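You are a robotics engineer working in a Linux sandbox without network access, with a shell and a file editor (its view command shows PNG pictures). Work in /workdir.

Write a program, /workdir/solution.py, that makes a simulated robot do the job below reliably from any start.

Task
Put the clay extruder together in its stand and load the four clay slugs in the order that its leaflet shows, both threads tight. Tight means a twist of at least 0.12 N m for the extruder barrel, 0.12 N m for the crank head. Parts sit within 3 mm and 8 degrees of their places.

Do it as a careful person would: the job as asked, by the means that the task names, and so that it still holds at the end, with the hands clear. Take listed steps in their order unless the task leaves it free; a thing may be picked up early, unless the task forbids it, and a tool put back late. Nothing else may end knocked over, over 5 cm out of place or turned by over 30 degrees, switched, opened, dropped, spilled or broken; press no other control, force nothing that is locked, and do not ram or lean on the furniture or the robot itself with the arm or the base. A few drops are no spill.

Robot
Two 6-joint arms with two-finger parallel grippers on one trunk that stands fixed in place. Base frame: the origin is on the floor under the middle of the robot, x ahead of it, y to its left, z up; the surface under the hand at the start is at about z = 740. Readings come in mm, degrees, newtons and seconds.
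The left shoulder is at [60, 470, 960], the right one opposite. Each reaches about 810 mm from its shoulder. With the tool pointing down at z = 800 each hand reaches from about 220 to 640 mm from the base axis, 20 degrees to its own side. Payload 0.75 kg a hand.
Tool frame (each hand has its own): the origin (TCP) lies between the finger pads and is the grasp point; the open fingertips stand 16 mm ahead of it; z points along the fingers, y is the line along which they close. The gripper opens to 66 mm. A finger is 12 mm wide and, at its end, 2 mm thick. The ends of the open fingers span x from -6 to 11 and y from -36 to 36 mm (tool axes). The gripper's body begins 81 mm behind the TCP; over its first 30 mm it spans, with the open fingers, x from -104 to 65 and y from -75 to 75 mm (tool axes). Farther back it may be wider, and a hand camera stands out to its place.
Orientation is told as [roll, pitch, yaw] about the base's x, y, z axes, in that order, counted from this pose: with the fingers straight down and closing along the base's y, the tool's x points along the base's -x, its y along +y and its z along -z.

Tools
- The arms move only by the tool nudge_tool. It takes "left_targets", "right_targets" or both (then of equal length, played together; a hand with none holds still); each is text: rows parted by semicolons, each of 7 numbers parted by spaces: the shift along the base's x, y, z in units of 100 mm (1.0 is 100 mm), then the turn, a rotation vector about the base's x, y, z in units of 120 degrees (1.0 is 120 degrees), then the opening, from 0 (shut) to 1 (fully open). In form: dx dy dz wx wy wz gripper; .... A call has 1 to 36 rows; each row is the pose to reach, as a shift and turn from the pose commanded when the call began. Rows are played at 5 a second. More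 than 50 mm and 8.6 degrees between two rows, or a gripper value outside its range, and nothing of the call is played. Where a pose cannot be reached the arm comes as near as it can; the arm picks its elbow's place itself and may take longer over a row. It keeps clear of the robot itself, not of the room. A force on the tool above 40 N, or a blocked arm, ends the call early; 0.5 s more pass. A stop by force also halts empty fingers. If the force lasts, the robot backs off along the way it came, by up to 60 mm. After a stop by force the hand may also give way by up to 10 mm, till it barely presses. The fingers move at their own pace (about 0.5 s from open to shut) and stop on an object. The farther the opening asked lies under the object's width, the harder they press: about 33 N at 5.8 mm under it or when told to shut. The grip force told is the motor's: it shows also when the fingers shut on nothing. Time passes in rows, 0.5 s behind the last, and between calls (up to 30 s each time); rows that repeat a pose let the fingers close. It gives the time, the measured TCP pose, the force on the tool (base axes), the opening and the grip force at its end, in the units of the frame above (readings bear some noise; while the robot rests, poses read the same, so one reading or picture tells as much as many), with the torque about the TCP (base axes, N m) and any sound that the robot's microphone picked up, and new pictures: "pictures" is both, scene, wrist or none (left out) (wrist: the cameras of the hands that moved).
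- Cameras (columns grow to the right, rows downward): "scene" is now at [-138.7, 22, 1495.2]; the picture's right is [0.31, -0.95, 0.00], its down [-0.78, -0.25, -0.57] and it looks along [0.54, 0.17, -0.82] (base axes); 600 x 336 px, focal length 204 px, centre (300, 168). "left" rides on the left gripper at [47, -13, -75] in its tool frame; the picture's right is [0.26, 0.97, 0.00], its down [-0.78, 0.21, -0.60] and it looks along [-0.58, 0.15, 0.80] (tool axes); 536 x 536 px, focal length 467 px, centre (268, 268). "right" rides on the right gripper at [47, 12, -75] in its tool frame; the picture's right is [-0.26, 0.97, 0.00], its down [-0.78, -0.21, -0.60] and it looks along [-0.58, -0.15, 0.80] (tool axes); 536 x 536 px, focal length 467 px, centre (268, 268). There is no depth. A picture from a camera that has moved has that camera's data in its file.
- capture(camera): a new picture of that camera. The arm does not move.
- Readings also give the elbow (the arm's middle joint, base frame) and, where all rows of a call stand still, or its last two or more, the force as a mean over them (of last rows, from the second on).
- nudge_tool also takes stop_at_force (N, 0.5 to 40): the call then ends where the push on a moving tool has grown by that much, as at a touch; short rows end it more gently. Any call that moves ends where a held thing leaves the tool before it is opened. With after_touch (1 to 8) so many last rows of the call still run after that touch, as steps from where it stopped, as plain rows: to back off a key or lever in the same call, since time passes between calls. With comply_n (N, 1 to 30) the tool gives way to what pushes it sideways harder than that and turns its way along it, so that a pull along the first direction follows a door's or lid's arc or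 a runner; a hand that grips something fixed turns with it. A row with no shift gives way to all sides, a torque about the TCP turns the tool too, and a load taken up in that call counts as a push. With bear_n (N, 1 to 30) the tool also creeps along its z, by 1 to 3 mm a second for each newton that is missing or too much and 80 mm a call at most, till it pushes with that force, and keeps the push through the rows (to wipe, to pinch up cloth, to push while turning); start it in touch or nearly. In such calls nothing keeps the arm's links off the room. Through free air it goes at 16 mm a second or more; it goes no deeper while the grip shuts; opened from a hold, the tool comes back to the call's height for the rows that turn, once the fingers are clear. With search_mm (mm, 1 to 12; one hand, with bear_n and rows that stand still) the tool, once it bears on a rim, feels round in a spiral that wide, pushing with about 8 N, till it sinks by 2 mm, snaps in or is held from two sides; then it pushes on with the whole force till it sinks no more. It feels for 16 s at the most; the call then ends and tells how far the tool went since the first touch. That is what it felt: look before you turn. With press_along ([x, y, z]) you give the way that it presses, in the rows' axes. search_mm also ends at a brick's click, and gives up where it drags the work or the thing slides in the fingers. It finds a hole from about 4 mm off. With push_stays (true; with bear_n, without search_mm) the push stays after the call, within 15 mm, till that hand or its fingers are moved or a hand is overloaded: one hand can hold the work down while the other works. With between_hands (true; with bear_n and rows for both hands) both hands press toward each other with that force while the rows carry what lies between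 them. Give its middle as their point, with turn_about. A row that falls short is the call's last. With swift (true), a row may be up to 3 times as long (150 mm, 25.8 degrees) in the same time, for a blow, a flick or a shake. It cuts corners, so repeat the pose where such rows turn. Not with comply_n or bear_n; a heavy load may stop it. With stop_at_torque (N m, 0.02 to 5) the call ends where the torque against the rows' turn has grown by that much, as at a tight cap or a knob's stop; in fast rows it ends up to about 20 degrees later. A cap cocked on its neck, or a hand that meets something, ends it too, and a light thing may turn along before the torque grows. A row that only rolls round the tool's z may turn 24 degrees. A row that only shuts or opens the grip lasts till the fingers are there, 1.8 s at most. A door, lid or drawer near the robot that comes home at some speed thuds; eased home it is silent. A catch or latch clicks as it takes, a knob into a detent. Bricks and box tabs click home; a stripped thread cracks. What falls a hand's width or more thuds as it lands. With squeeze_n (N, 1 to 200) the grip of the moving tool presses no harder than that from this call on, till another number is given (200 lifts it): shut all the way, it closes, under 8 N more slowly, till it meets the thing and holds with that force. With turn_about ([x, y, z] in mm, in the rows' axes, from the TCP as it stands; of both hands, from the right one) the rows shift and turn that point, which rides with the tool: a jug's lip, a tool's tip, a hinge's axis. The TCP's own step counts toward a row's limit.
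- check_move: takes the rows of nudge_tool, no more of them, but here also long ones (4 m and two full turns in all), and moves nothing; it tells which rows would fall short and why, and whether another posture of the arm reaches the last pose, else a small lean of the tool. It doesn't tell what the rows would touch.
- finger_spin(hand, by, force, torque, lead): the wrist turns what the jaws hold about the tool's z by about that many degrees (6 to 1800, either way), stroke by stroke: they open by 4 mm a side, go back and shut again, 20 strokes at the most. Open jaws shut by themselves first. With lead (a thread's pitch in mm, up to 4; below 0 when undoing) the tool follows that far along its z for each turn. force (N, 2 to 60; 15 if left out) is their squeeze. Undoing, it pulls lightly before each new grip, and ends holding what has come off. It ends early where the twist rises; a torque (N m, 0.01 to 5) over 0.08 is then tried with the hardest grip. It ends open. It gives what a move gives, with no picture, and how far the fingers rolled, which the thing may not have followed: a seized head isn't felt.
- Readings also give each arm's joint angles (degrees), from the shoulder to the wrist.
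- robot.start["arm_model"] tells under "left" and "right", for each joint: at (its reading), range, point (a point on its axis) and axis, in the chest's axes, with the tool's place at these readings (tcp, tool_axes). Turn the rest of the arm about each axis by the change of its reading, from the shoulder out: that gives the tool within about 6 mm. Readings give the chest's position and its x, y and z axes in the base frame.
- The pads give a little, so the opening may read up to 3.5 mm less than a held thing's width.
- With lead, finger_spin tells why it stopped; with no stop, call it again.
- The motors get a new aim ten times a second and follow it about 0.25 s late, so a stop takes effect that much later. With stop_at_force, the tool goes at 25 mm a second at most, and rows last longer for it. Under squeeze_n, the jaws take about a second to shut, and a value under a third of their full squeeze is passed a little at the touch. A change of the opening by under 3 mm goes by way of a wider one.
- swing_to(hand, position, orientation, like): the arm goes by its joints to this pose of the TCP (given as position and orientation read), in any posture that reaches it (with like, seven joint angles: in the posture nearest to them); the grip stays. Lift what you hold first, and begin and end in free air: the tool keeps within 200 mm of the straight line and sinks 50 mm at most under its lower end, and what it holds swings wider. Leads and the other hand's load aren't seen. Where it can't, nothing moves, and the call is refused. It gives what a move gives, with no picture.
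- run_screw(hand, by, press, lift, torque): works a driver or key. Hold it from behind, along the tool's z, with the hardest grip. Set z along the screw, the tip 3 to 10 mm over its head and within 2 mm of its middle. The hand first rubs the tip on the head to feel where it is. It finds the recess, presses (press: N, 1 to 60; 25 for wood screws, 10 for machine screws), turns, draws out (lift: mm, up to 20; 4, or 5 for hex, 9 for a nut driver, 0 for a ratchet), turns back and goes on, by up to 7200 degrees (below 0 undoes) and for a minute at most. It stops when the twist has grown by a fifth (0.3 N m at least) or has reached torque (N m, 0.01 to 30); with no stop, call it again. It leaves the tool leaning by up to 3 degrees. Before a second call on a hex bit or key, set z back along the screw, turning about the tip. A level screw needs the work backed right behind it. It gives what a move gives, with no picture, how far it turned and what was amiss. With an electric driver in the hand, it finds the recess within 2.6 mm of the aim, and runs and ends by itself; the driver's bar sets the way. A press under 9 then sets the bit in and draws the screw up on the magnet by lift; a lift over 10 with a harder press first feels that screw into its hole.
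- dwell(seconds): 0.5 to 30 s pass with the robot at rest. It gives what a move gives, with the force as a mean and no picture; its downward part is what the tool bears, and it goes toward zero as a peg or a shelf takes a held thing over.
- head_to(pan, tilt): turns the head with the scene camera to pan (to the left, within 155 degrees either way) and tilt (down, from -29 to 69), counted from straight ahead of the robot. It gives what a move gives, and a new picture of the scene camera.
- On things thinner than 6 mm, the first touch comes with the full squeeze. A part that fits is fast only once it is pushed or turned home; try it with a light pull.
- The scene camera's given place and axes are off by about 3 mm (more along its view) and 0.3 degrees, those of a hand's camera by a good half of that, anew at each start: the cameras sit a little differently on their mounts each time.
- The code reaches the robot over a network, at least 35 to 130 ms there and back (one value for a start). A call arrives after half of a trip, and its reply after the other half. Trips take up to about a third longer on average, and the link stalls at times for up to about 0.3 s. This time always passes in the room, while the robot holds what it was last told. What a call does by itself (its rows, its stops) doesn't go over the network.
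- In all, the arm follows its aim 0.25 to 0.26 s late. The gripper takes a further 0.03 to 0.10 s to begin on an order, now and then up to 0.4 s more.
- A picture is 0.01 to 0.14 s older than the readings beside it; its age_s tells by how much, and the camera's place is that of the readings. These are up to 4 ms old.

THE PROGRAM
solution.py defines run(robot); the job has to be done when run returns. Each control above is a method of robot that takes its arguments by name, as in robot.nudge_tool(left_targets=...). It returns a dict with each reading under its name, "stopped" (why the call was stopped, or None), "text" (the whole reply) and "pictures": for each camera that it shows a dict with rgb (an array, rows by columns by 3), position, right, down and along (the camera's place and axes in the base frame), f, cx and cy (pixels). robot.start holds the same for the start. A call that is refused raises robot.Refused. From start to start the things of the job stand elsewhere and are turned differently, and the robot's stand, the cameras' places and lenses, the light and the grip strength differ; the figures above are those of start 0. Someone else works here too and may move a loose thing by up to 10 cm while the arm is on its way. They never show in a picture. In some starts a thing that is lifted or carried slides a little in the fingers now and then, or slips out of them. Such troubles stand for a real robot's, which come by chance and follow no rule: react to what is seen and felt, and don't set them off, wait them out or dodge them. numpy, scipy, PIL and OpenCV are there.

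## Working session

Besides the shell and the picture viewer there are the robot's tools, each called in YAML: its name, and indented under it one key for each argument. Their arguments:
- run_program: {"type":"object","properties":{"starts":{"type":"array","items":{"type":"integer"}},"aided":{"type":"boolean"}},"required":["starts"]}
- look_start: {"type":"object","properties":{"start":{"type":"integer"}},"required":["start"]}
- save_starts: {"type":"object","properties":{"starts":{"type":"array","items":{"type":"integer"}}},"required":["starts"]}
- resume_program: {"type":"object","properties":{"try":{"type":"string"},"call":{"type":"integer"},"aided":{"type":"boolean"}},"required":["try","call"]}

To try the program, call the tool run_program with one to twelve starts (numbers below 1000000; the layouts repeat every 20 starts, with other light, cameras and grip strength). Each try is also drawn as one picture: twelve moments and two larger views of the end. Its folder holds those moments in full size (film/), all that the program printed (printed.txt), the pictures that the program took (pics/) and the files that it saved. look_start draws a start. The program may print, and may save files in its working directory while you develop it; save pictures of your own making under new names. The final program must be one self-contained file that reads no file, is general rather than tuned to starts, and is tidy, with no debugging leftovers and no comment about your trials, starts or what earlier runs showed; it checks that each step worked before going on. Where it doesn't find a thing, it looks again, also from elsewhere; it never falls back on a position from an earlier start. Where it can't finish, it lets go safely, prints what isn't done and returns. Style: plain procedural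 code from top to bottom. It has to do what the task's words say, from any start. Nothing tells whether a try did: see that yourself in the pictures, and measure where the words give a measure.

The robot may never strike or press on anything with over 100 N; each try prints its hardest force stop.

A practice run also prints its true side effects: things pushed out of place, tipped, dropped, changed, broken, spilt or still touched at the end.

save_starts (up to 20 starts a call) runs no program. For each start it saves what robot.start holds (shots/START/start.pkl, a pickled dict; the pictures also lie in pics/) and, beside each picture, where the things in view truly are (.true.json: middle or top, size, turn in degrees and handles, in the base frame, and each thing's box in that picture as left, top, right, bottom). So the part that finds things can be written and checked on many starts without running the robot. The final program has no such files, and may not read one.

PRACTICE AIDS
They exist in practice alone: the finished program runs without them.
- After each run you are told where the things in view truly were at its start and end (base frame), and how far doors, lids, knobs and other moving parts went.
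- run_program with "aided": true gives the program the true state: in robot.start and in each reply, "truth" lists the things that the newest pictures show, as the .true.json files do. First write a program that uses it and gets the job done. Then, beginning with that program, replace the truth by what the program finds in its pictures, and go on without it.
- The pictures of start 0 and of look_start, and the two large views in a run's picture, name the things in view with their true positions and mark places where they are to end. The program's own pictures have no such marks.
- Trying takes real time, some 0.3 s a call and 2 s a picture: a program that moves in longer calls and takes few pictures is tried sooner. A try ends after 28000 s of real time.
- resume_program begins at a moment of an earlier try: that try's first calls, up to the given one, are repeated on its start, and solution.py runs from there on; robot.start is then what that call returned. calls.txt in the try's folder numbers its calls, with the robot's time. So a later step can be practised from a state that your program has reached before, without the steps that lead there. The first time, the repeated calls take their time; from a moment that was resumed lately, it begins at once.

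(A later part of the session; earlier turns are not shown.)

View /workdir/view/tmp.png

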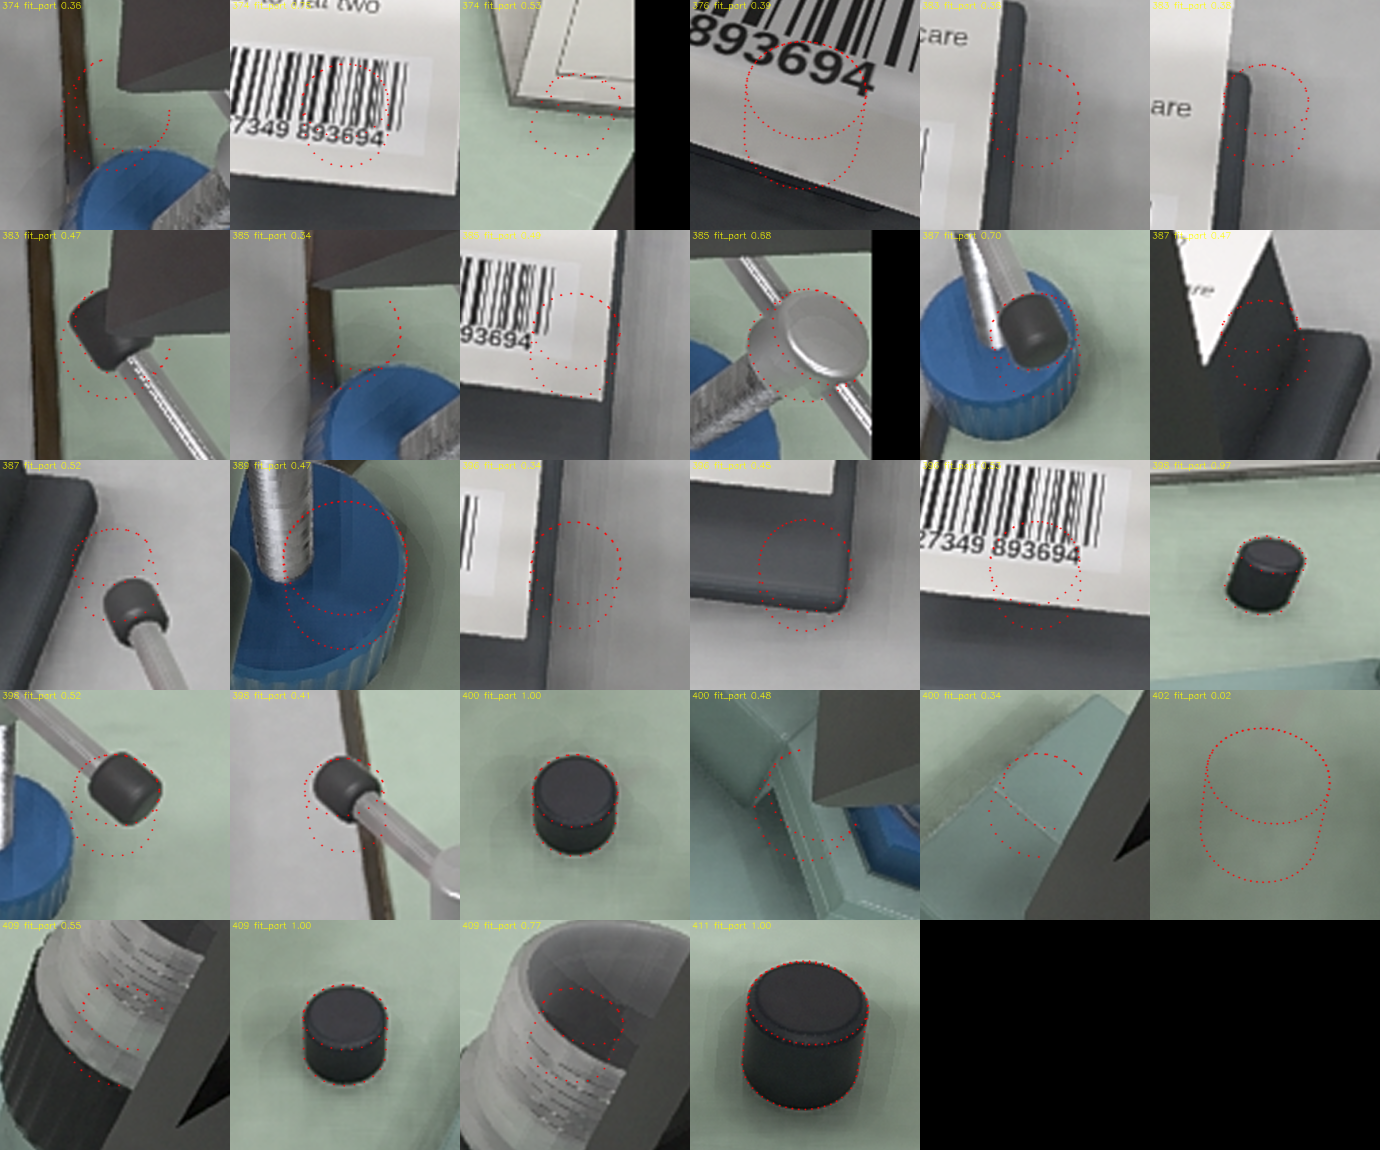

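```bash
cd /workdir && wc -l dev/src/*.py && cat dev/src/00_head.py dev/src/10_parts.py dev/src/20_fit.py
```

```text
   96 dev/src/00_head.py
   53 dev/src/10_parts.py
  137 dev/src/20_fit.py
  133 dev/src/25_spot.py
  202 dev/src/30_arm.py
  104 dev/src/35_clear.py
  135 dev/src/40_see.py
   95 dev/src/50_find.py
  192 dev/src/60_handle.py
   84 dev/src/65_check.py
   86 dev/src/70_screw.py
   64 dev/src/80_run.py
 1381 total
"""Put the clay extruder together in its stand, load the slugs, and tighten both threads.

Lengths are in mm and angles in degrees. A pose is a rotation matrix R and a position p.
The arms are soft and their readings are off, so every target is measured with the hand's own
camera, by fitting the known shapes to its picture, and the hand is then steered to it in small steps.
"""
import contextlib
import itertools

import cv2
import numpy as np
from scipy.spatial import ConvexHull
from scipy.spatial.transform import Rotation

TABLE = 740.0
UP = np.array([0.0, 0.0, 1.0])
DOWN = np.diag([-1.0, 1.0, -1.0])


class Trouble(Exception):
    """A step did not work."""


# ---------------------------------------------------------------- geometry

def turn(vector):
    """The rotation matrix of a rotation vector."""
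    return cv2.Rodrigues(np.radians(np.asarray(vector, float)))[0]


def turn_of(matrix):
    """The rotation vector of a rotation matrix."""
    return Rotation.from_matrix(matrix).as_rotvec(degrees=True)


def heading(vector):
    return np.degrees(np.arctan2(vector[1], vector[0]))


def lean(R):
    """The angle between a frame's z axis and the vertical."""
    return np.degrees(np.arccos(np.clip(R[2, 2], -1, 1)))


def wrapped(angle, period=360.0):
    return (angle + period / 2) % period - period / 2


def pointing(yaw, tilt):
    """A tool orientation: fingers down, swung forward by tilt, then turned about the vertical by yaw."""
    return turn(UP * yaw) @ turn([0, -tilt, 0]) @ DOWN


def loop(radius, z, sides=36):
    """A closed level polygon round the z axis; with six sides, its flats face along x."""
    angles = (np.arange(sides + 1) + 0.5) * 2 * np.pi / sides
    radius = radius / np.cos(np.pi / sides) if sides == 6 else radius
    return np.c_[radius * np.cos(angles), radius * np.sin(angles), np.full(sides + 1, float(z))]


def lathe(profile, sides=36):
    """The corners of a convex solid with this profile of (radius, height) pairs."""
    return np.vstack([loop(radius, z, sides)[:-1] for radius, z in profile])


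def cylinder(radius, low, high, bevel=0.0, sides=36):
    """The corners of an upright cylinder or prism with bevelled ends."""
    return lathe([(radius - bevel, low), (radius, low + bevel), (radius, high - bevel), (radius - bevel, high)], sides)


def box(low, high, bevel=0.0):
    """The corners of a box with bevelled edges."""
    signs = np.array(list(itertools.product((-1, 1), repeat=3)))
    middle, half = (np.array(high) + low) / 2, (np.array(high) - low) / 2
    return np.vstack([middle + signs * (half - bevel + bevel * axis) for axis in np.eye(3)])


def make_shape(solids, creases=(), sunk=0.0):
    """A shape: convex solids, and lines on them that show as edges, up to `sunk` below their tops."""
    lowered = [np.c_[points[:, :2], np.minimum(points[:, 2], points[:, 2].max() - sunk)] for points in solids]
    planes = [np.unique(ConvexHull(points).equations.round(4), axis=0) for points in lowered]
    return dict(solids=list(solids), creases=list(creases), planes=planes)


def placed(shape, R, p):
    return dict(solids=[points @ R.T + p for points in shape["solids"]],
                creases=[points @ R.T + p for points in shape["creases"]],
                planes=[np.c_[planes[:, :3] @ R.T, planes[:, 3] - planes[:, :3] @ R.T @ p] for planes in shape["planes"]])


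def raised(shape, z):
    return placed(shape, np.eye(3), UP * z)


def joined(shapes):
    return {key: [item for shape in shapes for item in shape[key]] for key in ("solids", "creases", "planes")}


# ---------------------------------------------------------------- the things of the job

STAND = make_shape([box([-54.6, -75, -1.1], [54.6, 75, 13.9], 1.4), lathe([(23.1, 35.8), (23.1, 50.75)], 6),
                    box([22, -14, 13], [46.6, 14, 51], 2)],
                   [loop(17.85, 50.75, 6), loop(16.4, 49.6, 6), loop(23.1, 50.75, 6)], 1.6)
NOZZLE = make_shape([cylinder(16, 0, 18, 0.9, 6)], [loop(13.15, 16.7), loop(14.4, 18)], 1.5)
DIE = make_shape([cylinder(12.3, 0, 4, 0.7)], [loop(2.7, 4, 4)], 0.5)
BARREL = make_shape([cylinder(12.6, 0, 85, 0.7), cylinder(14.9, 50.2, 68.6)], [loop(11.2, 85), loop(14.9, 68.6)], 1.0)
SLUG = make_shape([cylinder(9.2, 0, 15, 1.2)], [loop(9.1, 13.9)], 0.7)
PISTON = make_shape([cylinder(9.3, 0, 16, 1.0)], [loop(8.4, 16)], 1.2)
CRANK = make_shape([cylinder(17, 0, 18.2, 1.0), cylinder(3.95, 17, 70, 0, 16), cylinder(6.4, 66.4, 79.4, 0.8, 20)]
                   + [cylinder(*size)[:, [0, 2, 1]] + UP * 73 for size in
                      ((2.65, -30, 30, 0, 12), (4.8, 27.6, 37, 1, 16), (4.8, -37, -27.6, 1, 16))])

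# The leaflet's frame has its origin in the middle of its foot. A place on it is (0, to the left, up the page).
PAGE = turn([0, 30, 0])
LEAFLET = make_shape([box([0, -210, 2], [1, 210, 305]) @ PAGE.T],
                     [np.array([[0, -106, 17], [0, -197, 17], [0, -197, 84], [0, -106, 84], [0, -106, 17]]) @ PAGE.T])
SLUG_ICONS = [(0, left, 175) for left in (110, 10, -90, -190)]

# Colours as tints: the logarithms of red to green, blue to green and brightness, against the background.
TINTS = dict(purple=(0.24, 0.73, -0.2), pink=(0.8, 0.5, -0.12), white=(0.09, 0.08, 0.3), black=(0, 0.03, -0.5),
             brass=(0.21, -0.47, -0.22), blue=(-0.48, 0.52, -0.4), brown=(0.31, -0.08, -0.33), teal=(-0.09, 0.06, -0.07))
SLUG_COLOURS = ("purple", "white", "pink", "black")

# What else may stand about: something small, and the neighbours' leaflets on both sides of the job's own.
SMALL_THING = cylinder(13, 0, 17)
NEIGHBOURS = make_shape([box([0, y, 0], [60, y + 500, 305]) @ PAGE.T for y in (-780, 280)])

# marks: what shows from afar, as (colour or None for any, height, radius, weight).
# grip: the height on the part that goes between the pads, and where that lies in the tool's frame (x, z).
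# twist: the same for screwing the part in. width: its width at the grip. squeeze and weight are in N.
# period: the pads may close along the part's x axis and at every multiple of this angle from it; 0 for any angle.
# rest, seat: the height of its foot over the table when it is put in, and when it is home; loose parts have neither.
PARTS = {
    "nozzle": dict(shape=NOZZLE, height=18, width=32, grip=(10, 3, 16), period=60, squeeze=30, weight=0.2,
                   rest=42, seat=42, marks=[("blue", 11, 18, 1.0)]),
    "die": dict(shape=DIE, height=4, width=24.6, grip=(-0.3, 3, 16), period=0, squeeze=15, weight=0.1,
                marks=[("brown", 3, 26, 1.6)]),
    "barrel": dict(shape=BARREL, height=85, width=25.2, grip=(24, 3, 10), twist=(59, 0, 5), period=0, squeeze=35,
                   weight=0.4, rest=56, seat=51.5,
                   marks=[("black", 55, 14, 0.7), (None, 84, 12, 0.3), (None, 8, 13, 0.5), (None, -25, 10, -0.3)]),
    "piston": dict(shape=PISTON, height=16, width=18.6, grip=(8.5, 3, 16), period=0, squeeze=20, weight=0.3,
                   marks=[("brass", 9, 11, 1.0)]),
    "crank": dict(shape=CRANK, height=79, width=34, grip=(10, 3, 11), twist=(9, 0, 11), period=180, squeeze=35,
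                  weight=0.5, rest=130.5, seat=126,
                  marks=[("blue", 9, 18, 0.8), (None, 45, 5, 0.5), (None, 73, 8, 0.3)]),
}
PARTS.update({colour: dict(shape=SLUG, height=15, width=18.4, grip=(8, 3, 16), period=0, squeeze=12, weight=0.1,
                           marks=[(colour, 9, 11, 1.0)]) for colour in SLUG_COLOURS})
TALL_PARTS = ("crank", "barrel")


# ---------------------------------------------------------------- fitting shapes to pictures

def project(view, points):
    """Pixel coordinates of base-frame points."""
    local = (np.asarray(points, float) - view["p"]) @ view["R"]
    return local[..., :2] / np.maximum(local[..., 2:], 1.0) * view["f"] + view["c"]


def at_height(view, pixels, z):
    """The base-frame points at height z that lie behind these pixels."""
    flat = (np.asarray(pixels, float) - view["c"]) / view["f"]
    rays = np.concatenate([flat, np.ones_like(flat[..., :1])], -1) @ view["R"].T
    return view["p"] + rays * (z - view["p"][2]) / np.minimum(rays[..., 2:], -1e-3)


def sample(image, pixels):
    pixels = np.asarray(pixels, np.float32)
    return cv2.remap(image, pixels[..., 0], pixels[..., 1], cv2.INTER_LINEAR, borderMode=cv2.BORDER_REPLICATE)


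def visible(view, pixels):
    """Which pixels lie inside the picture and are not covered by the hand or its load."""
    rows, columns = view["covered"].shape
    u, v = np.round(pixels).astype(int).T
    inside = (u > 3) & (v > 3) & (u < columns - 4) & (v < rows - 4)
    return inside & (view["covered"][np.clip(v, 0, rows - 1), np.clip(u, 0, columns - 1)] == 0)


def outlines(view, shape, R, p):
    """The lines of a shape that may show as edges: each solid's silhouette, then the creases."""
    lines = []
    for points in shape["solids"]:
        order = cv2.convexHull(project(view, points @ R.T + p).astype(np.float32), returnPoints=False)[:, 0]
        lines.append(points[np.append(order, order[0])])
    return lines + shape["creases"]


def edge_points(view, shape, R, p, spacing=4.0):
    """Visible points along a shape's edges: in its own frame, in pixels, their normals, and their lines."""
    points, normals, owners = [], [], []
    for owner, line in enumerate(outlines(view, shape, R, p)):
        steps = np.diff(project(view, line @ R.T + p), axis=0)
        lengths = np.linalg.norm(steps, axis=1) + 1e-9
        ends = np.cumsum(lengths)
        along = np.arange(spacing / 2, min(ends[-1], 4000.0), spacing)
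        k = np.searchsorted(ends, along)
        points.append(line[k + 1] - (line[k + 1] - line[k]) * ((ends[k] - along) / lengths[k])[:, None])
        normals.append(steps[k][:, ::-1] * [1, -1] / lengths[k, None])
        owners.append(np.full(len(k), owner))
    points, normals, owners = np.vstack(points), np.vstack(normals), np.concatenate(owners)
    pixels = project(view, points @ R.T + p)
    keep = visible(view, pixels)
    points, pixels, normals, owners = points[keep], pixels[keep], normals[keep], owners[keep]
    to_eye = R.T @ (view["p"] - p) - points
    keep = np.ones(len(points), bool)
    for planes in shape["planes"]:
        facing = to_eye @ planes[:, :3].T
        cross = -(points @ planes[:, :3].T + planes[:, 3] + 0.15) / np.where(np.abs(facing) < 1e-9, 1e-9, facing)
        keep &= np.where(facing < 0, cross, 0).max(1).clip(0) >= np.where(facing >= 0, cross, 1).min(1)
    return points[keep], pixels[keep], normals[keep], owners[keep]


def edge_profiles(view, pixels, normals, reach):
    """Offsets along each normal, and how clear an edge lies at each of them (0 to 1)."""
    offsets = np.arange(-reach - 1.5, reach + 1.6, 0.5)
    line = pixels[:, None] + offsets[None, :, None] * normals[:, None]
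    sideways = normals[:, None, ::-1] * [1, -1]
    colour = sum(sample(view["smooth"], line + k * sideways) for k in (-1.5, 0.0, 1.5)) / 3
    change = np.linalg.norm(colour[:, 4:] - colour[:, :-4], axis=2)
    before, middle, after = change[:, :-2], change[:, 1:-1], change[:, 2:]
    peak = (middle >= before) & (middle > after)
    shift = 0.25 * (before - after) / np.minimum(before - 2 * middle + after, -1e-6)
    contrast = middle / (colour[:, 3:-3].mean(2) + 25)
    return offsets[3:-3] + np.where(peak, shift, 0), peak * contrast ** 2 / (contrast ** 2 + 0.12 ** 2)


def best_shift(view, pixels, normals, reach):
    """The shift in pixels that lays the most edge points on edges."""
    offsets, clear = edge_profiles(view, pixels, normals, int(reach * 1.5))
    clear = cv2.GaussianBlur(clear.astype(np.float32), (11, 1), 2.5)
    grid = np.arange(-reach, reach + 0.1, 1.5)
    shifts = np.stack(np.meshgrid(grid, grid), -1).reshape(-1, 2)
    index = np.round(shifts @ normals.T * 2 + (clear.shape[1] - 1) / 2).astype(int)
    score = clear[np.arange(len(pixels)), index.clip(0, clear.shape[1] - 1)].sum(1)
    return shifts[np.argmax(score * (1 - 0.1 * (shifts ** 2).sum(1) / reach ** 2))]


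def fit_shape(view, shape, R, p, spread, search=0):
    """Move a shape from the pose R, p until its edges lie on those of the picture.

    spread: how far the pose may be off (mm along, then degrees about, the base axes).
    search: how many pixels off it may be at first.
    Gives the pose, the share of edge points that met an edge, their number, and the covariance.
    """
    R_given, p_given = R, np.array(p, float)
    p = p_given.copy()
    spread = np.maximum(spread, 1e-3)
    prior = np.diag(1.0 / spread ** 2)
    result = dict(R=R, p=p, share=0.0, count=0, cov=np.linalg.inv(prior))
    for reach, widths in ((search, ()), (8, (4, 3, 2)), (5, (2, 1.5, 1)), (3, (1, 0.8, 0.7))):
        points, pixels, normals, _ = edge_points(view, shape, R, p)
        if len(points) < 12:
            return result
        if not widths:
            if reach:
                middle = R @ points.mean(0) + p
                slope = (project(view, middle + np.diag(spread[:3])) - project(view, middle)).T
                p = p + spread[:3] * (np.linalg.pinv(slope) @ best_shift(view, pixels, normals, reach))
            continue
        offsets, clear = edge_profiles(view, pixels, normals, reach)
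        for width in np.repeat(widths, 2):
            arms = points @ R.T
            local = (arms + p - view["p"]) @ view["R"]
            flat = local[:, :2] / local[:, 2:]
            moved = ((flat * view["f"] + view["c"] - pixels) * normals).sum(1)
            slope = np.c_[normals, -(flat * normals).sum(1)] * view["f"] / local[:, 2:] @ view["R"].T
            jacobian = np.c_[slope, np.radians(np.cross(arms, slope))]
            gaps = offsets - moved[:, None]
            match = clear * np.exp(-0.5 * (gaps / width) ** 2)
            total = match.sum(1) + 1e-9
            weight = total / (total + 0.25) / (4 * width ** 2)
            information = jacobian.T * weight @ jacobian + prior
            drift = np.r_[p - p_given, turn_of(R @ R_given.T)]
            step = np.linalg.solve(information, jacobian.T @ (weight * (match * gaps).sum(1) / total) - prior @ drift)
            R, p = turn(step[3:]) @ R, p + step[:3]
    met = (clear * (np.abs(gaps) < 1.3)).max(1)
    return dict(R=R, p=p, share=float(np.minimum(2 * met, 1).mean()), count=len(points), cov=np.linalg.inv(information))


def cover(view, shape, R, p, margin=5):
    """Mark the part of the picture that a shape hides."""
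    for points in shape["solids"]:
        hull = cv2.convexHull(project(view, points @ R.T + p).clip(-9000, 9000).astype(np.int32))
        cv2.fillConvexPoly(view["covered"], hull, 1)
        cv2.polylines(view["covered"], [hull], True, 1, 2 * margin)
```

```bash
cd /workdir && cat dev/src/25_spot.py dev/src/30_arm.py
```

```text
# ---------------------------------------------------------------- finding things by their colours

CELL = 2.0
GRID = np.stack(np.meshgrid(np.arange(120, 780, CELL), np.arange(-560, 560, CELL), indexing="ij"), -1)


def make_view(picture):
    left, _, right = np.linalg.svd(np.array([picture["right"], picture["down"], picture["along"]]).T)
    rgb = np.asarray(picture["rgb"], np.float32)
    return dict(R=left @ right, p=np.array(picture["position"], float), f=picture["f"],
                c=np.array([picture["cx"], picture["cy"]]) - 0.5, smooth=cv2.GaussianBlur(rgb, (0, 0), 0.6),
                covered=np.zeros(rgb.shape[:2], np.uint8))


def tints_of(colours, background):
    """Tints against a background colour. Darkness counts for less, since shade darkens everything."""
    red, green, blue = np.moveaxis(np.log((colours + 8) / (background + 8)), -1, 0)
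    brightness = (red + green + blue) / 3
    return np.stack([red - green, blue - green, np.maximum(brightness, 0.35 * brightness)], -1).astype(np.float32)


def likeness(tints, colour):
    """How much of a colour each tint holds, from 0 to 1; for None, how much it stands out at all."""
    if colour is None:
        return np.clip(np.linalg.norm(tints, axis=-1) / 0.2 - 0.3, 0, 1)
    wanted = np.array(TINTS[colour], np.float32)
    along = tints @ wanted / (wanted @ wanted)
    across = np.linalg.norm(tints - along[..., None] * wanted, axis=-1)
    return np.clip(along, 0, 1) * np.exp(-(across / (0.05 + 0.3 * np.linalg.norm(wanted))) ** 2)


def from_above(view, image, height):
    """An image of this view redrawn over the grid, as it would be if all lay at this height over the table."""
    pixels = project(view, np.dstack([GRID, np.full(GRID.shape[:2], TABLE + height)]))
    seen = visible(view, pixels.reshape(-1, 2)).reshape(GRID.shape[:2])
    return sample(image, pixels), seen


def table_tints(view, area):
    """The picture's tints against the table, whose colour is the usual one in this area of the grid."""
    colours, seen = from_above(view, view["smooth"], 0)
    colours = colours[seen & area] if (seen & area).any() else view["smooth"].reshape(-1, 3)
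    return tints_of(view["smooth"], np.median(colours, axis=0))


def standing_out(view, image, height, radius):
    """For each grid cell, by how much an image is higher in a disc there than in the ring round it."""
    values, seen = from_above(view, image, height)
    steps = np.arange(-int((radius + 12) / CELL), int((radius + 12) / CELL) + 1) * CELL
    distance = np.hypot(*np.meshgrid(steps, steps))
    disc, ring = distance <= 0.8 * radius, (distance > radius + 4) & (distance <= radius + 12)
    return cv2.filter2D((values * seen).astype(np.float32), -1, disc / disc.sum() - ring / ring.sum())


def peaks(scores, least, count):
    """The highest separate peaks of a score over the grid, as (score, place on the table)."""
    tops = np.argwhere((scores > least) & (scores == cv2.dilate(scores, np.ones((13, 13), np.uint8))))
    found = [(float(scores[row, column]), np.append(GRID[row, column], TABLE)) for row, column in tops]
    return sorted(found, key=lambda peak: -peak[0])[:count]


def work_area(stand, leaflet):
    """1 over the table round the stand, fading outwards; 0 at its socket and behind the leaflet's foot."""
    before_leaflet = (GRID - leaflet[1][:2]) @ leaflet[0][:2, 0] < -6
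    local = np.abs((GRID - stand[1][:2]) @ stand[0][:2, :2])
    fading = np.clip(1 - np.maximum(local[..., 1] - 285, 0) / 150, 0.3, 1)
    return (fading * before_leaflet * (local.max(2) < 420) * (local.max(2) > 25)).astype(np.float32)


def spot(job, view, name):
    """Where the picture shows something like this part, as (score, place), the best first."""
    tints = table_tints(view, job["area"] == 1)
    scores = [weight * standing_out(view, likeness(tints, colour), height, radius)
              for colour, height, radius, weight in PARTS[name]["marks"]]
    return peaks(sum(scores) * (scores[0] > 0.06) * job["area"], 0.12, 4)


def find_stand(view):
    """The stand's pose from afar, or None."""
    teal = from_above(view, likeness(table_tints(view, np.abs(GRID - [420, 0]).max(2) < 170), "teal"), 14)[0]
    scores = 2 * cv2.blur(teal, (70, 50)) - cv2.blur(teal, (100, 80))
    fits = [fit_shape(view, STAND, turn(UP * yaw), place, [15, 15, 2, 0.2, 0.2, 10], 4)
            for _, place in peaks(scores, 0.15, 2) for yaw in range(-45, 46, 15)]
    best = max(fits, key=lambda fit: fit["share"], default=None)
    return (turn(UP * heading(best["R"][:, 0])), np.append(best["p"][:2], TABLE)) if best and best["share"] > 0.45 else None


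def find_leaflet(view, stand):
    """The pose of the leaflet behind the stand, or None. Its two dark green drawings tell it from others."""
    dark = [(0, left, up) for left in (-113, -128, -175, -190) for up in (24, 50, 77)] + [(0, 170, 215), (0, 130, 212)]
    paper = [(0, left, up) for left in (-98, -20, 20, 80, 120, 180) for up in (24, 50, 77)] + [(0, -130, 8), (0, -180, 8)]
    brightness = np.log(view["smooth"].mean(2) + 8)
    places = stand + np.array(list(itertools.product(range(80, 320, 5), range(-160, 160, 5), [0])))
    trials = []
    for R in (turn(UP * yaw) for yaw in range(-30, 31, 4)):
        light, shade = (sample(brightness, project(view, places[:, None] + np.array(marks) @ (R @ PAGE).T))
                        for marks in (paper, dark))
        scores = light.mean(1) - light.std(1) - shade.mean(1) - shade.std(1) / 2
        trials.append((scores.max(), R, places[scores.argmax()]))
    fits = [fit_shape(view, LEAFLET, R, p, [10, 10, 3, 0.3, 0.3, 4]) for _, R, p in sorted(trials, key=lambda t: -t[0])[:4]]
    best = max(fits, key=lambda fit: fit["share"])
    return (best["R"], best["p"]) if best["share"] > 0.7 else None


def read_order(view, leaflet):
    """The slugs' colours as the leaflet's steps 5 to 8 show them, or None if that isn't clear."""
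    R, p = leaflet

    def colours_at(places):
        return sample(view["smooth"], project(view, p + np.array(places) @ (R @ PAGE).T)[None])[0]

    patch = np.array(list(itertools.product([0], range(-5, 6), range(-5, 6))))
    shown = []
    for icon in SLUG_ICONS:
        paper = np.median(colours_at(patch + icon + [0, 5, -28]), axis=0)
        red, blue, brightness = tints_of(colours_at(patch + icon), paper).mean(0)
        shown.append("pink" if red > 0.17 else "purple" if blue > 0.13 else "black" if brightness < -0.17 else "white")
    return shown if sorted(shown) == sorted(SLUG_COLOURS) else None


def clutter(job, view):
    """Whatever stands about, as (corners, R, p): low things for small spots, high ones for larger dark patches."""
    tints = table_tints(view, job["area"] == 1)
    spots = standing_out(view, likeness(tints, None), 8, 12) * (job["area"] > 0)
    found = [(SMALL_THING, np.eye(3), place) for _, place in peaks(spots, 0.45, 40)]
    dark, seen = from_above(view, (tints[..., 2] < -0.22).astype(np.uint8), 0)
    dark = cv2.morphologyEx(dark * seen, cv2.MORPH_OPEN, np.ones((5, 5), np.uint8))
    for column, row, width, depth, _ in cv2.connectedComponentsWithStats(dark)[2][1:]:
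        if 60 < CELL * min(depth, width) and CELL * max(depth, width) < 170:
            found.append((box([0, 0, 0], [CELL * depth, CELL * width, 65]), np.eye(3), np.append(GRID[row, column], TABLE)))
    return found


# ---------------------------------------------------------------- the arms

JOINT_AXES = np.eye(3)[[2, 1, 1, 0, 1, 0]]
LINK_TO_TOOL = np.array([[0.0, 0.0, 1.0], [0.0, 1.0, 0.0], [-1.0, 0.0, 0.0]])
STIFFNESS = np.array([1.4, 1.4, 2.5, 0.5, 0.7, 0.25])  # of the joints, in N m a degree
FULL_OPENING = 66.0
HAND_BOX = box([-58, -75, -205], [65, 75, -50])


def new_arm(start, side):
    model = start["arm_model"][side]
    shoulder, elbow, wrist, tool = (np.array(point) for point in
                                    (model["point"][1], model["point"][3], model["point"][5], model["tcp"]))
    lengths = np.linalg.norm([elbow - shoulder, wrist - elbow, tool - wrist], axis=1)
    arm = dict(side=side, shoulder=shoulder + start["chest position"], lengths=lengths, offsets=np.zeros(6),
               trim=np.zeros(6), asked=FULL_OPENING, camera=None, load=None, aim=None)
    take_readings(arm, start)
    return arm


def take_readings(arm, reply):
    side = arm["side"]
    R = Rotation.from_euler("xyz", reply[side + "_orientation"], degrees=True).as_matrix() @ DOWN
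    arm.update(read=(R, np.array(reply[side + "_position"])), opening=reply[side + "_opening"], reply=reply)


def forward(arm, angles):
    """The tool's pose at these joint angles, and how it changes with each of them."""
    upper, fore, hand = arm["lengths"]
    R, p, axes, points = np.eye(3), arm["shoulder"], [], []
    for angle, axis, length in zip(angles, JOINT_AXES, (0, upper, fore, 0, hand, 0)):
        axes.append(R @ axis)
        points.append(p)
        R = R @ turn(axis * angle)
        p = p + R[:, 0] * length
    return R @ LINK_TO_TOOL, p, np.vstack([np.radians(np.cross(axes, p - points)).T, np.transpose(axes)])


def inverse(arm, R, p):
    """The joint angles for a pose, elbow up: swing, shoulder, elbow, forearm roll, wrist, hand roll."""
    upper, fore, hand = arm["lengths"]
    wrist = p - hand * R[:, 2] - arm["shoulder"]
    reach = np.linalg.norm(wrist)
    cosines = [(a * a + reach ** 2 - b * b) / (2 * a * reach) for a, b in ((upper, fore), (fore, upper))]
    at_shoulder, at_wrist = np.degrees(np.arccos(np.clip(cosines, -1, 1)))
    rise = np.degrees(np.arcsin(wrist[2] / reach))
    rest = turn([0, rise - at_wrist, 0]) @ turn(-UP * heading(wrist)) @ R @ LINK_TO_TOOL.T
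    return np.array([heading(wrist), -rise - at_shoulder, at_shoulder + at_wrist, heading([-rest[2, 0], rest[1, 0]]),
                     np.degrees(np.arccos(np.clip(rest[0, 0], -1, 1))), heading([rest[0, 2], rest[0, 1]])])


def error_at(arm, R, p):
    """How far the tool truly lies from this reading: a shift and a rotation vector."""
    error = forward(arm, inverse(arm, R, p))[2] @ arm["offsets"]
    return error[:3], error[3:]


def tool_pose(arm):
    """The tool's true pose, as far as the calibration tells it."""
    R, p = arm["read"]
    shift, twist = error_at(arm, R, p)
    return turn(twist) @ R, p + shift


def joints_for(arm, R, p):
    """The joint readings at which the tool truly has this pose."""
    shift, twist = error_at(arm, R, p)
    return inverse(arm, turn(-twist) @ R, p - shift)


def trunk_room(arm, R, p):
    """How far the hand keeps in front of the robot's own base, or above it."""
    if p[0] > 400:
        return np.inf
    R, p, _ = forward(arm, joints_for(arm, R, p))
    return max((HAND_BOX @ R.T + p)[:, 0].min() - 152, p[2] - 890)


def slack(arm, R, p):
    """How far a pose keeps off the base (mm), a stretched elbow, a straight wrist and the joints' limits (degrees)."""
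    _, shoulder, elbow, forearm, wrist, hand = inverse(arm, R, p)
    return min(-12 - shoulder, elbow - 16, 150 - elbow, 85 - abs(forearm), wrist - 18, 120 - wrist, 168 - abs(hand),
               trunk_room(arm, R, p))


def command_for(arm, angles, senses=0.0, press=0.0):
    """The pose to command for these joint readings, while the joints move in these senses (-1, 0 or 1).

    It makes up for sag, friction and the load's weight, and has the tool press down so hard (N).
    """
    R, p, jacobian = forward(arm, angles)
    lever = np.linalg.norm((p - 100 * R[:, 2] - arm["shoulder"])[:2]) / 1000
    sag = np.array([0, 3.26 * lever - 0.16, 0.33, 0, 0, 0])
    friction = np.array([0.16, 0.48 + 1.59 * lever, 0.5, 0.15, 0.27, 0.16])
    lift = (PARTS[arm["load"]["name"]]["weight"] if arm["load"] else 0.0) - press
    return forward(arm, angles - sag + senses * friction + arm["trim"] + lift * np.degrees(jacobian[2]) / 1000 / STIFFNESS)[:2]


def take_over(job, arm):
    """Have the arm hold the pose that it has, or one just above. After this its commanded pose is known exactly."""
    robot, side = job["robot"], arm["side"]
    arm["trim"] = np.zeros(6)
    for lift in (0, 15, 40):
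        R, p = command_for(arm, inverse(arm, *lifted(arm, arm["read"], arm["read"][1][2] + lift)))
        orientation = Rotation.from_matrix(R @ DOWN).as_euler("xyz", degrees=True)
        try:
            take_readings(arm, robot.swing_to(hand=side, position=p.tolist(), orientation=orientation.tolist(),
                                              like=list(arm["reply"][side + "_joint angles"])))
        except robot.Refused:
            continue
        arm["aim"] = R, p
        return
    raise Trouble(f"the {side} arm doesn't take its orders")


def play(job, arm, poses, opening=None, **options):
    """Command the tool through these poses, one a row. Gives why the robot stopped, or None."""
    arm["asked"] = arm["asked"] if opening is None else min(opening, FULL_OPENING)
    for first in range(0, len(poses), 36):
        R_aim, p_aim = arm["aim"]
        rows = [[*(p - p_aim) / 100, *turn_of(R @ R_aim.T) / 120, arm["asked"] / FULL_OPENING]
                for R, p in poses[first:first + 36]]
        targets = {arm["side"] + "_targets": "; ".join(" ".join(f"{value:.6f}" for value in row) for row in rows)}
        reply = job["robot"].nudge_tool(**targets, **options)
        take_readings(arm, reply)
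        if reply["stopped"] or "out of reach" in reply["text"]:
            take_over(job, arm)
            return reply["stopped"] or "out of reach"
        arm["aim"] = poses[first + len(rows) - 1]
    return None


def move(job, arm, poses, opening=None, **options):
    """Play poses where nothing should stop the arm."""
    stopped = play(job, arm, poses, opening, **options)
    if stopped:
        raise Trouble(f"the {arm['side']} arm was stopped: {stopped}")


def spaced(pose_at, step):
    """Poses along a way from 0 to 1, eased at both ends, at most `step` mm and 8 degrees apart."""
    count = 1
    while True:
        shares = np.linspace(0, 1, count + 1)
        poses = [pose_at(share) for share in 0.4 * shares + 0.6 * shares ** 2 * (3 - 2 * shares)]
        longest = max(max(np.linalg.norm(q - p) / step, np.linalg.norm(turn_of(S @ R.T)) / 8)
                      for (R, p), (S, q) in zip(poses, poses[1:]))
        if longest <= 1:
            return poses[1:]
        count = int(count * longest) + 1


def straight(start, end, step=30.0):
    twist = turn_of(end[0] @ start[0].T)
    return spaced(lambda share: (turn(twist * share) @ start[0], start[1] + (end[1] - start[1]) * share), step)


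def by_joints(arm, start, end, step=45.0):
    first, last = inverse(arm, *start), inverse(arm, *end)
    return spaced(lambda share: forward(arm, first + (last - first) * share)[:2], step)


def commands(arm, way, press=0.0):
    """The poses to command so that the tool truly goes through those of a way, and then rests without creeping."""
    last, senses, poses = inverse(arm, *arm["read"]), np.zeros(6), [arm["aim"]]
    for pose in way:
        angles = joints_for(arm, *pose)
        moving = np.abs(angles - last) > 0.06
        senses[moving], last[moving] = np.sign(angles - last)[moving], angles[moving]
        poses += straight(poses[-1], command_for(arm, angles, senses, press), 48.0)
    return poses[1:] + poses[-1:] + straight(poses[-1], command_for(arm, angles, 0.0, press), 48.0)


def glide(job, arm, R, p, step=12.0, press=0.0):
    """Move the tool straight to a pose."""
    move(job, arm, commands(arm, straight(tool_pose(arm), (R, p), step), press))


def steer(job, arm, R, p, near=1.0, level=1.5):
    """Move the tool to a pose in free air, and correct it till it is within `near` sideways and `level` in height."""
    for attempt in range(8):
        R_now, p_now = tool_pose(arm)
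        miss = p - p_now
        if np.linalg.norm(miss[:2]) < near and abs(miss[2]) < level and np.linalg.norm(turn_of(R @ R_now.T)) < near:
            return
        if attempt > 1 and np.linalg.norm(miss) > 9:
            raise Trouble(f"something is in the {arm['side']} hand's way")
        glide(job, arm, R, p)
        arm["trim"] = arm["trim"] + 0.4 * (joints_for(arm, R, p) - inverse(arm, *arm["read"]))


def press_down(job, arm, R, p, hardest):
    """Lower the tool to a pose, pressing up to so hard (N) where it meets something. Gives how far above it stays."""
    press, gap = 0.0, tool_pose(arm)[1][2] - p[2]
    while press <= hardest and gap > 0.8:
        glide(job, arm, R, p + UP * max(gap - 4, 0), 2.0, press)
        before, gap = gap, tool_pose(arm)[1][2] - p[2]
        if before - gap < 0.7:
            press += max(0.5, press)
    return gap
```

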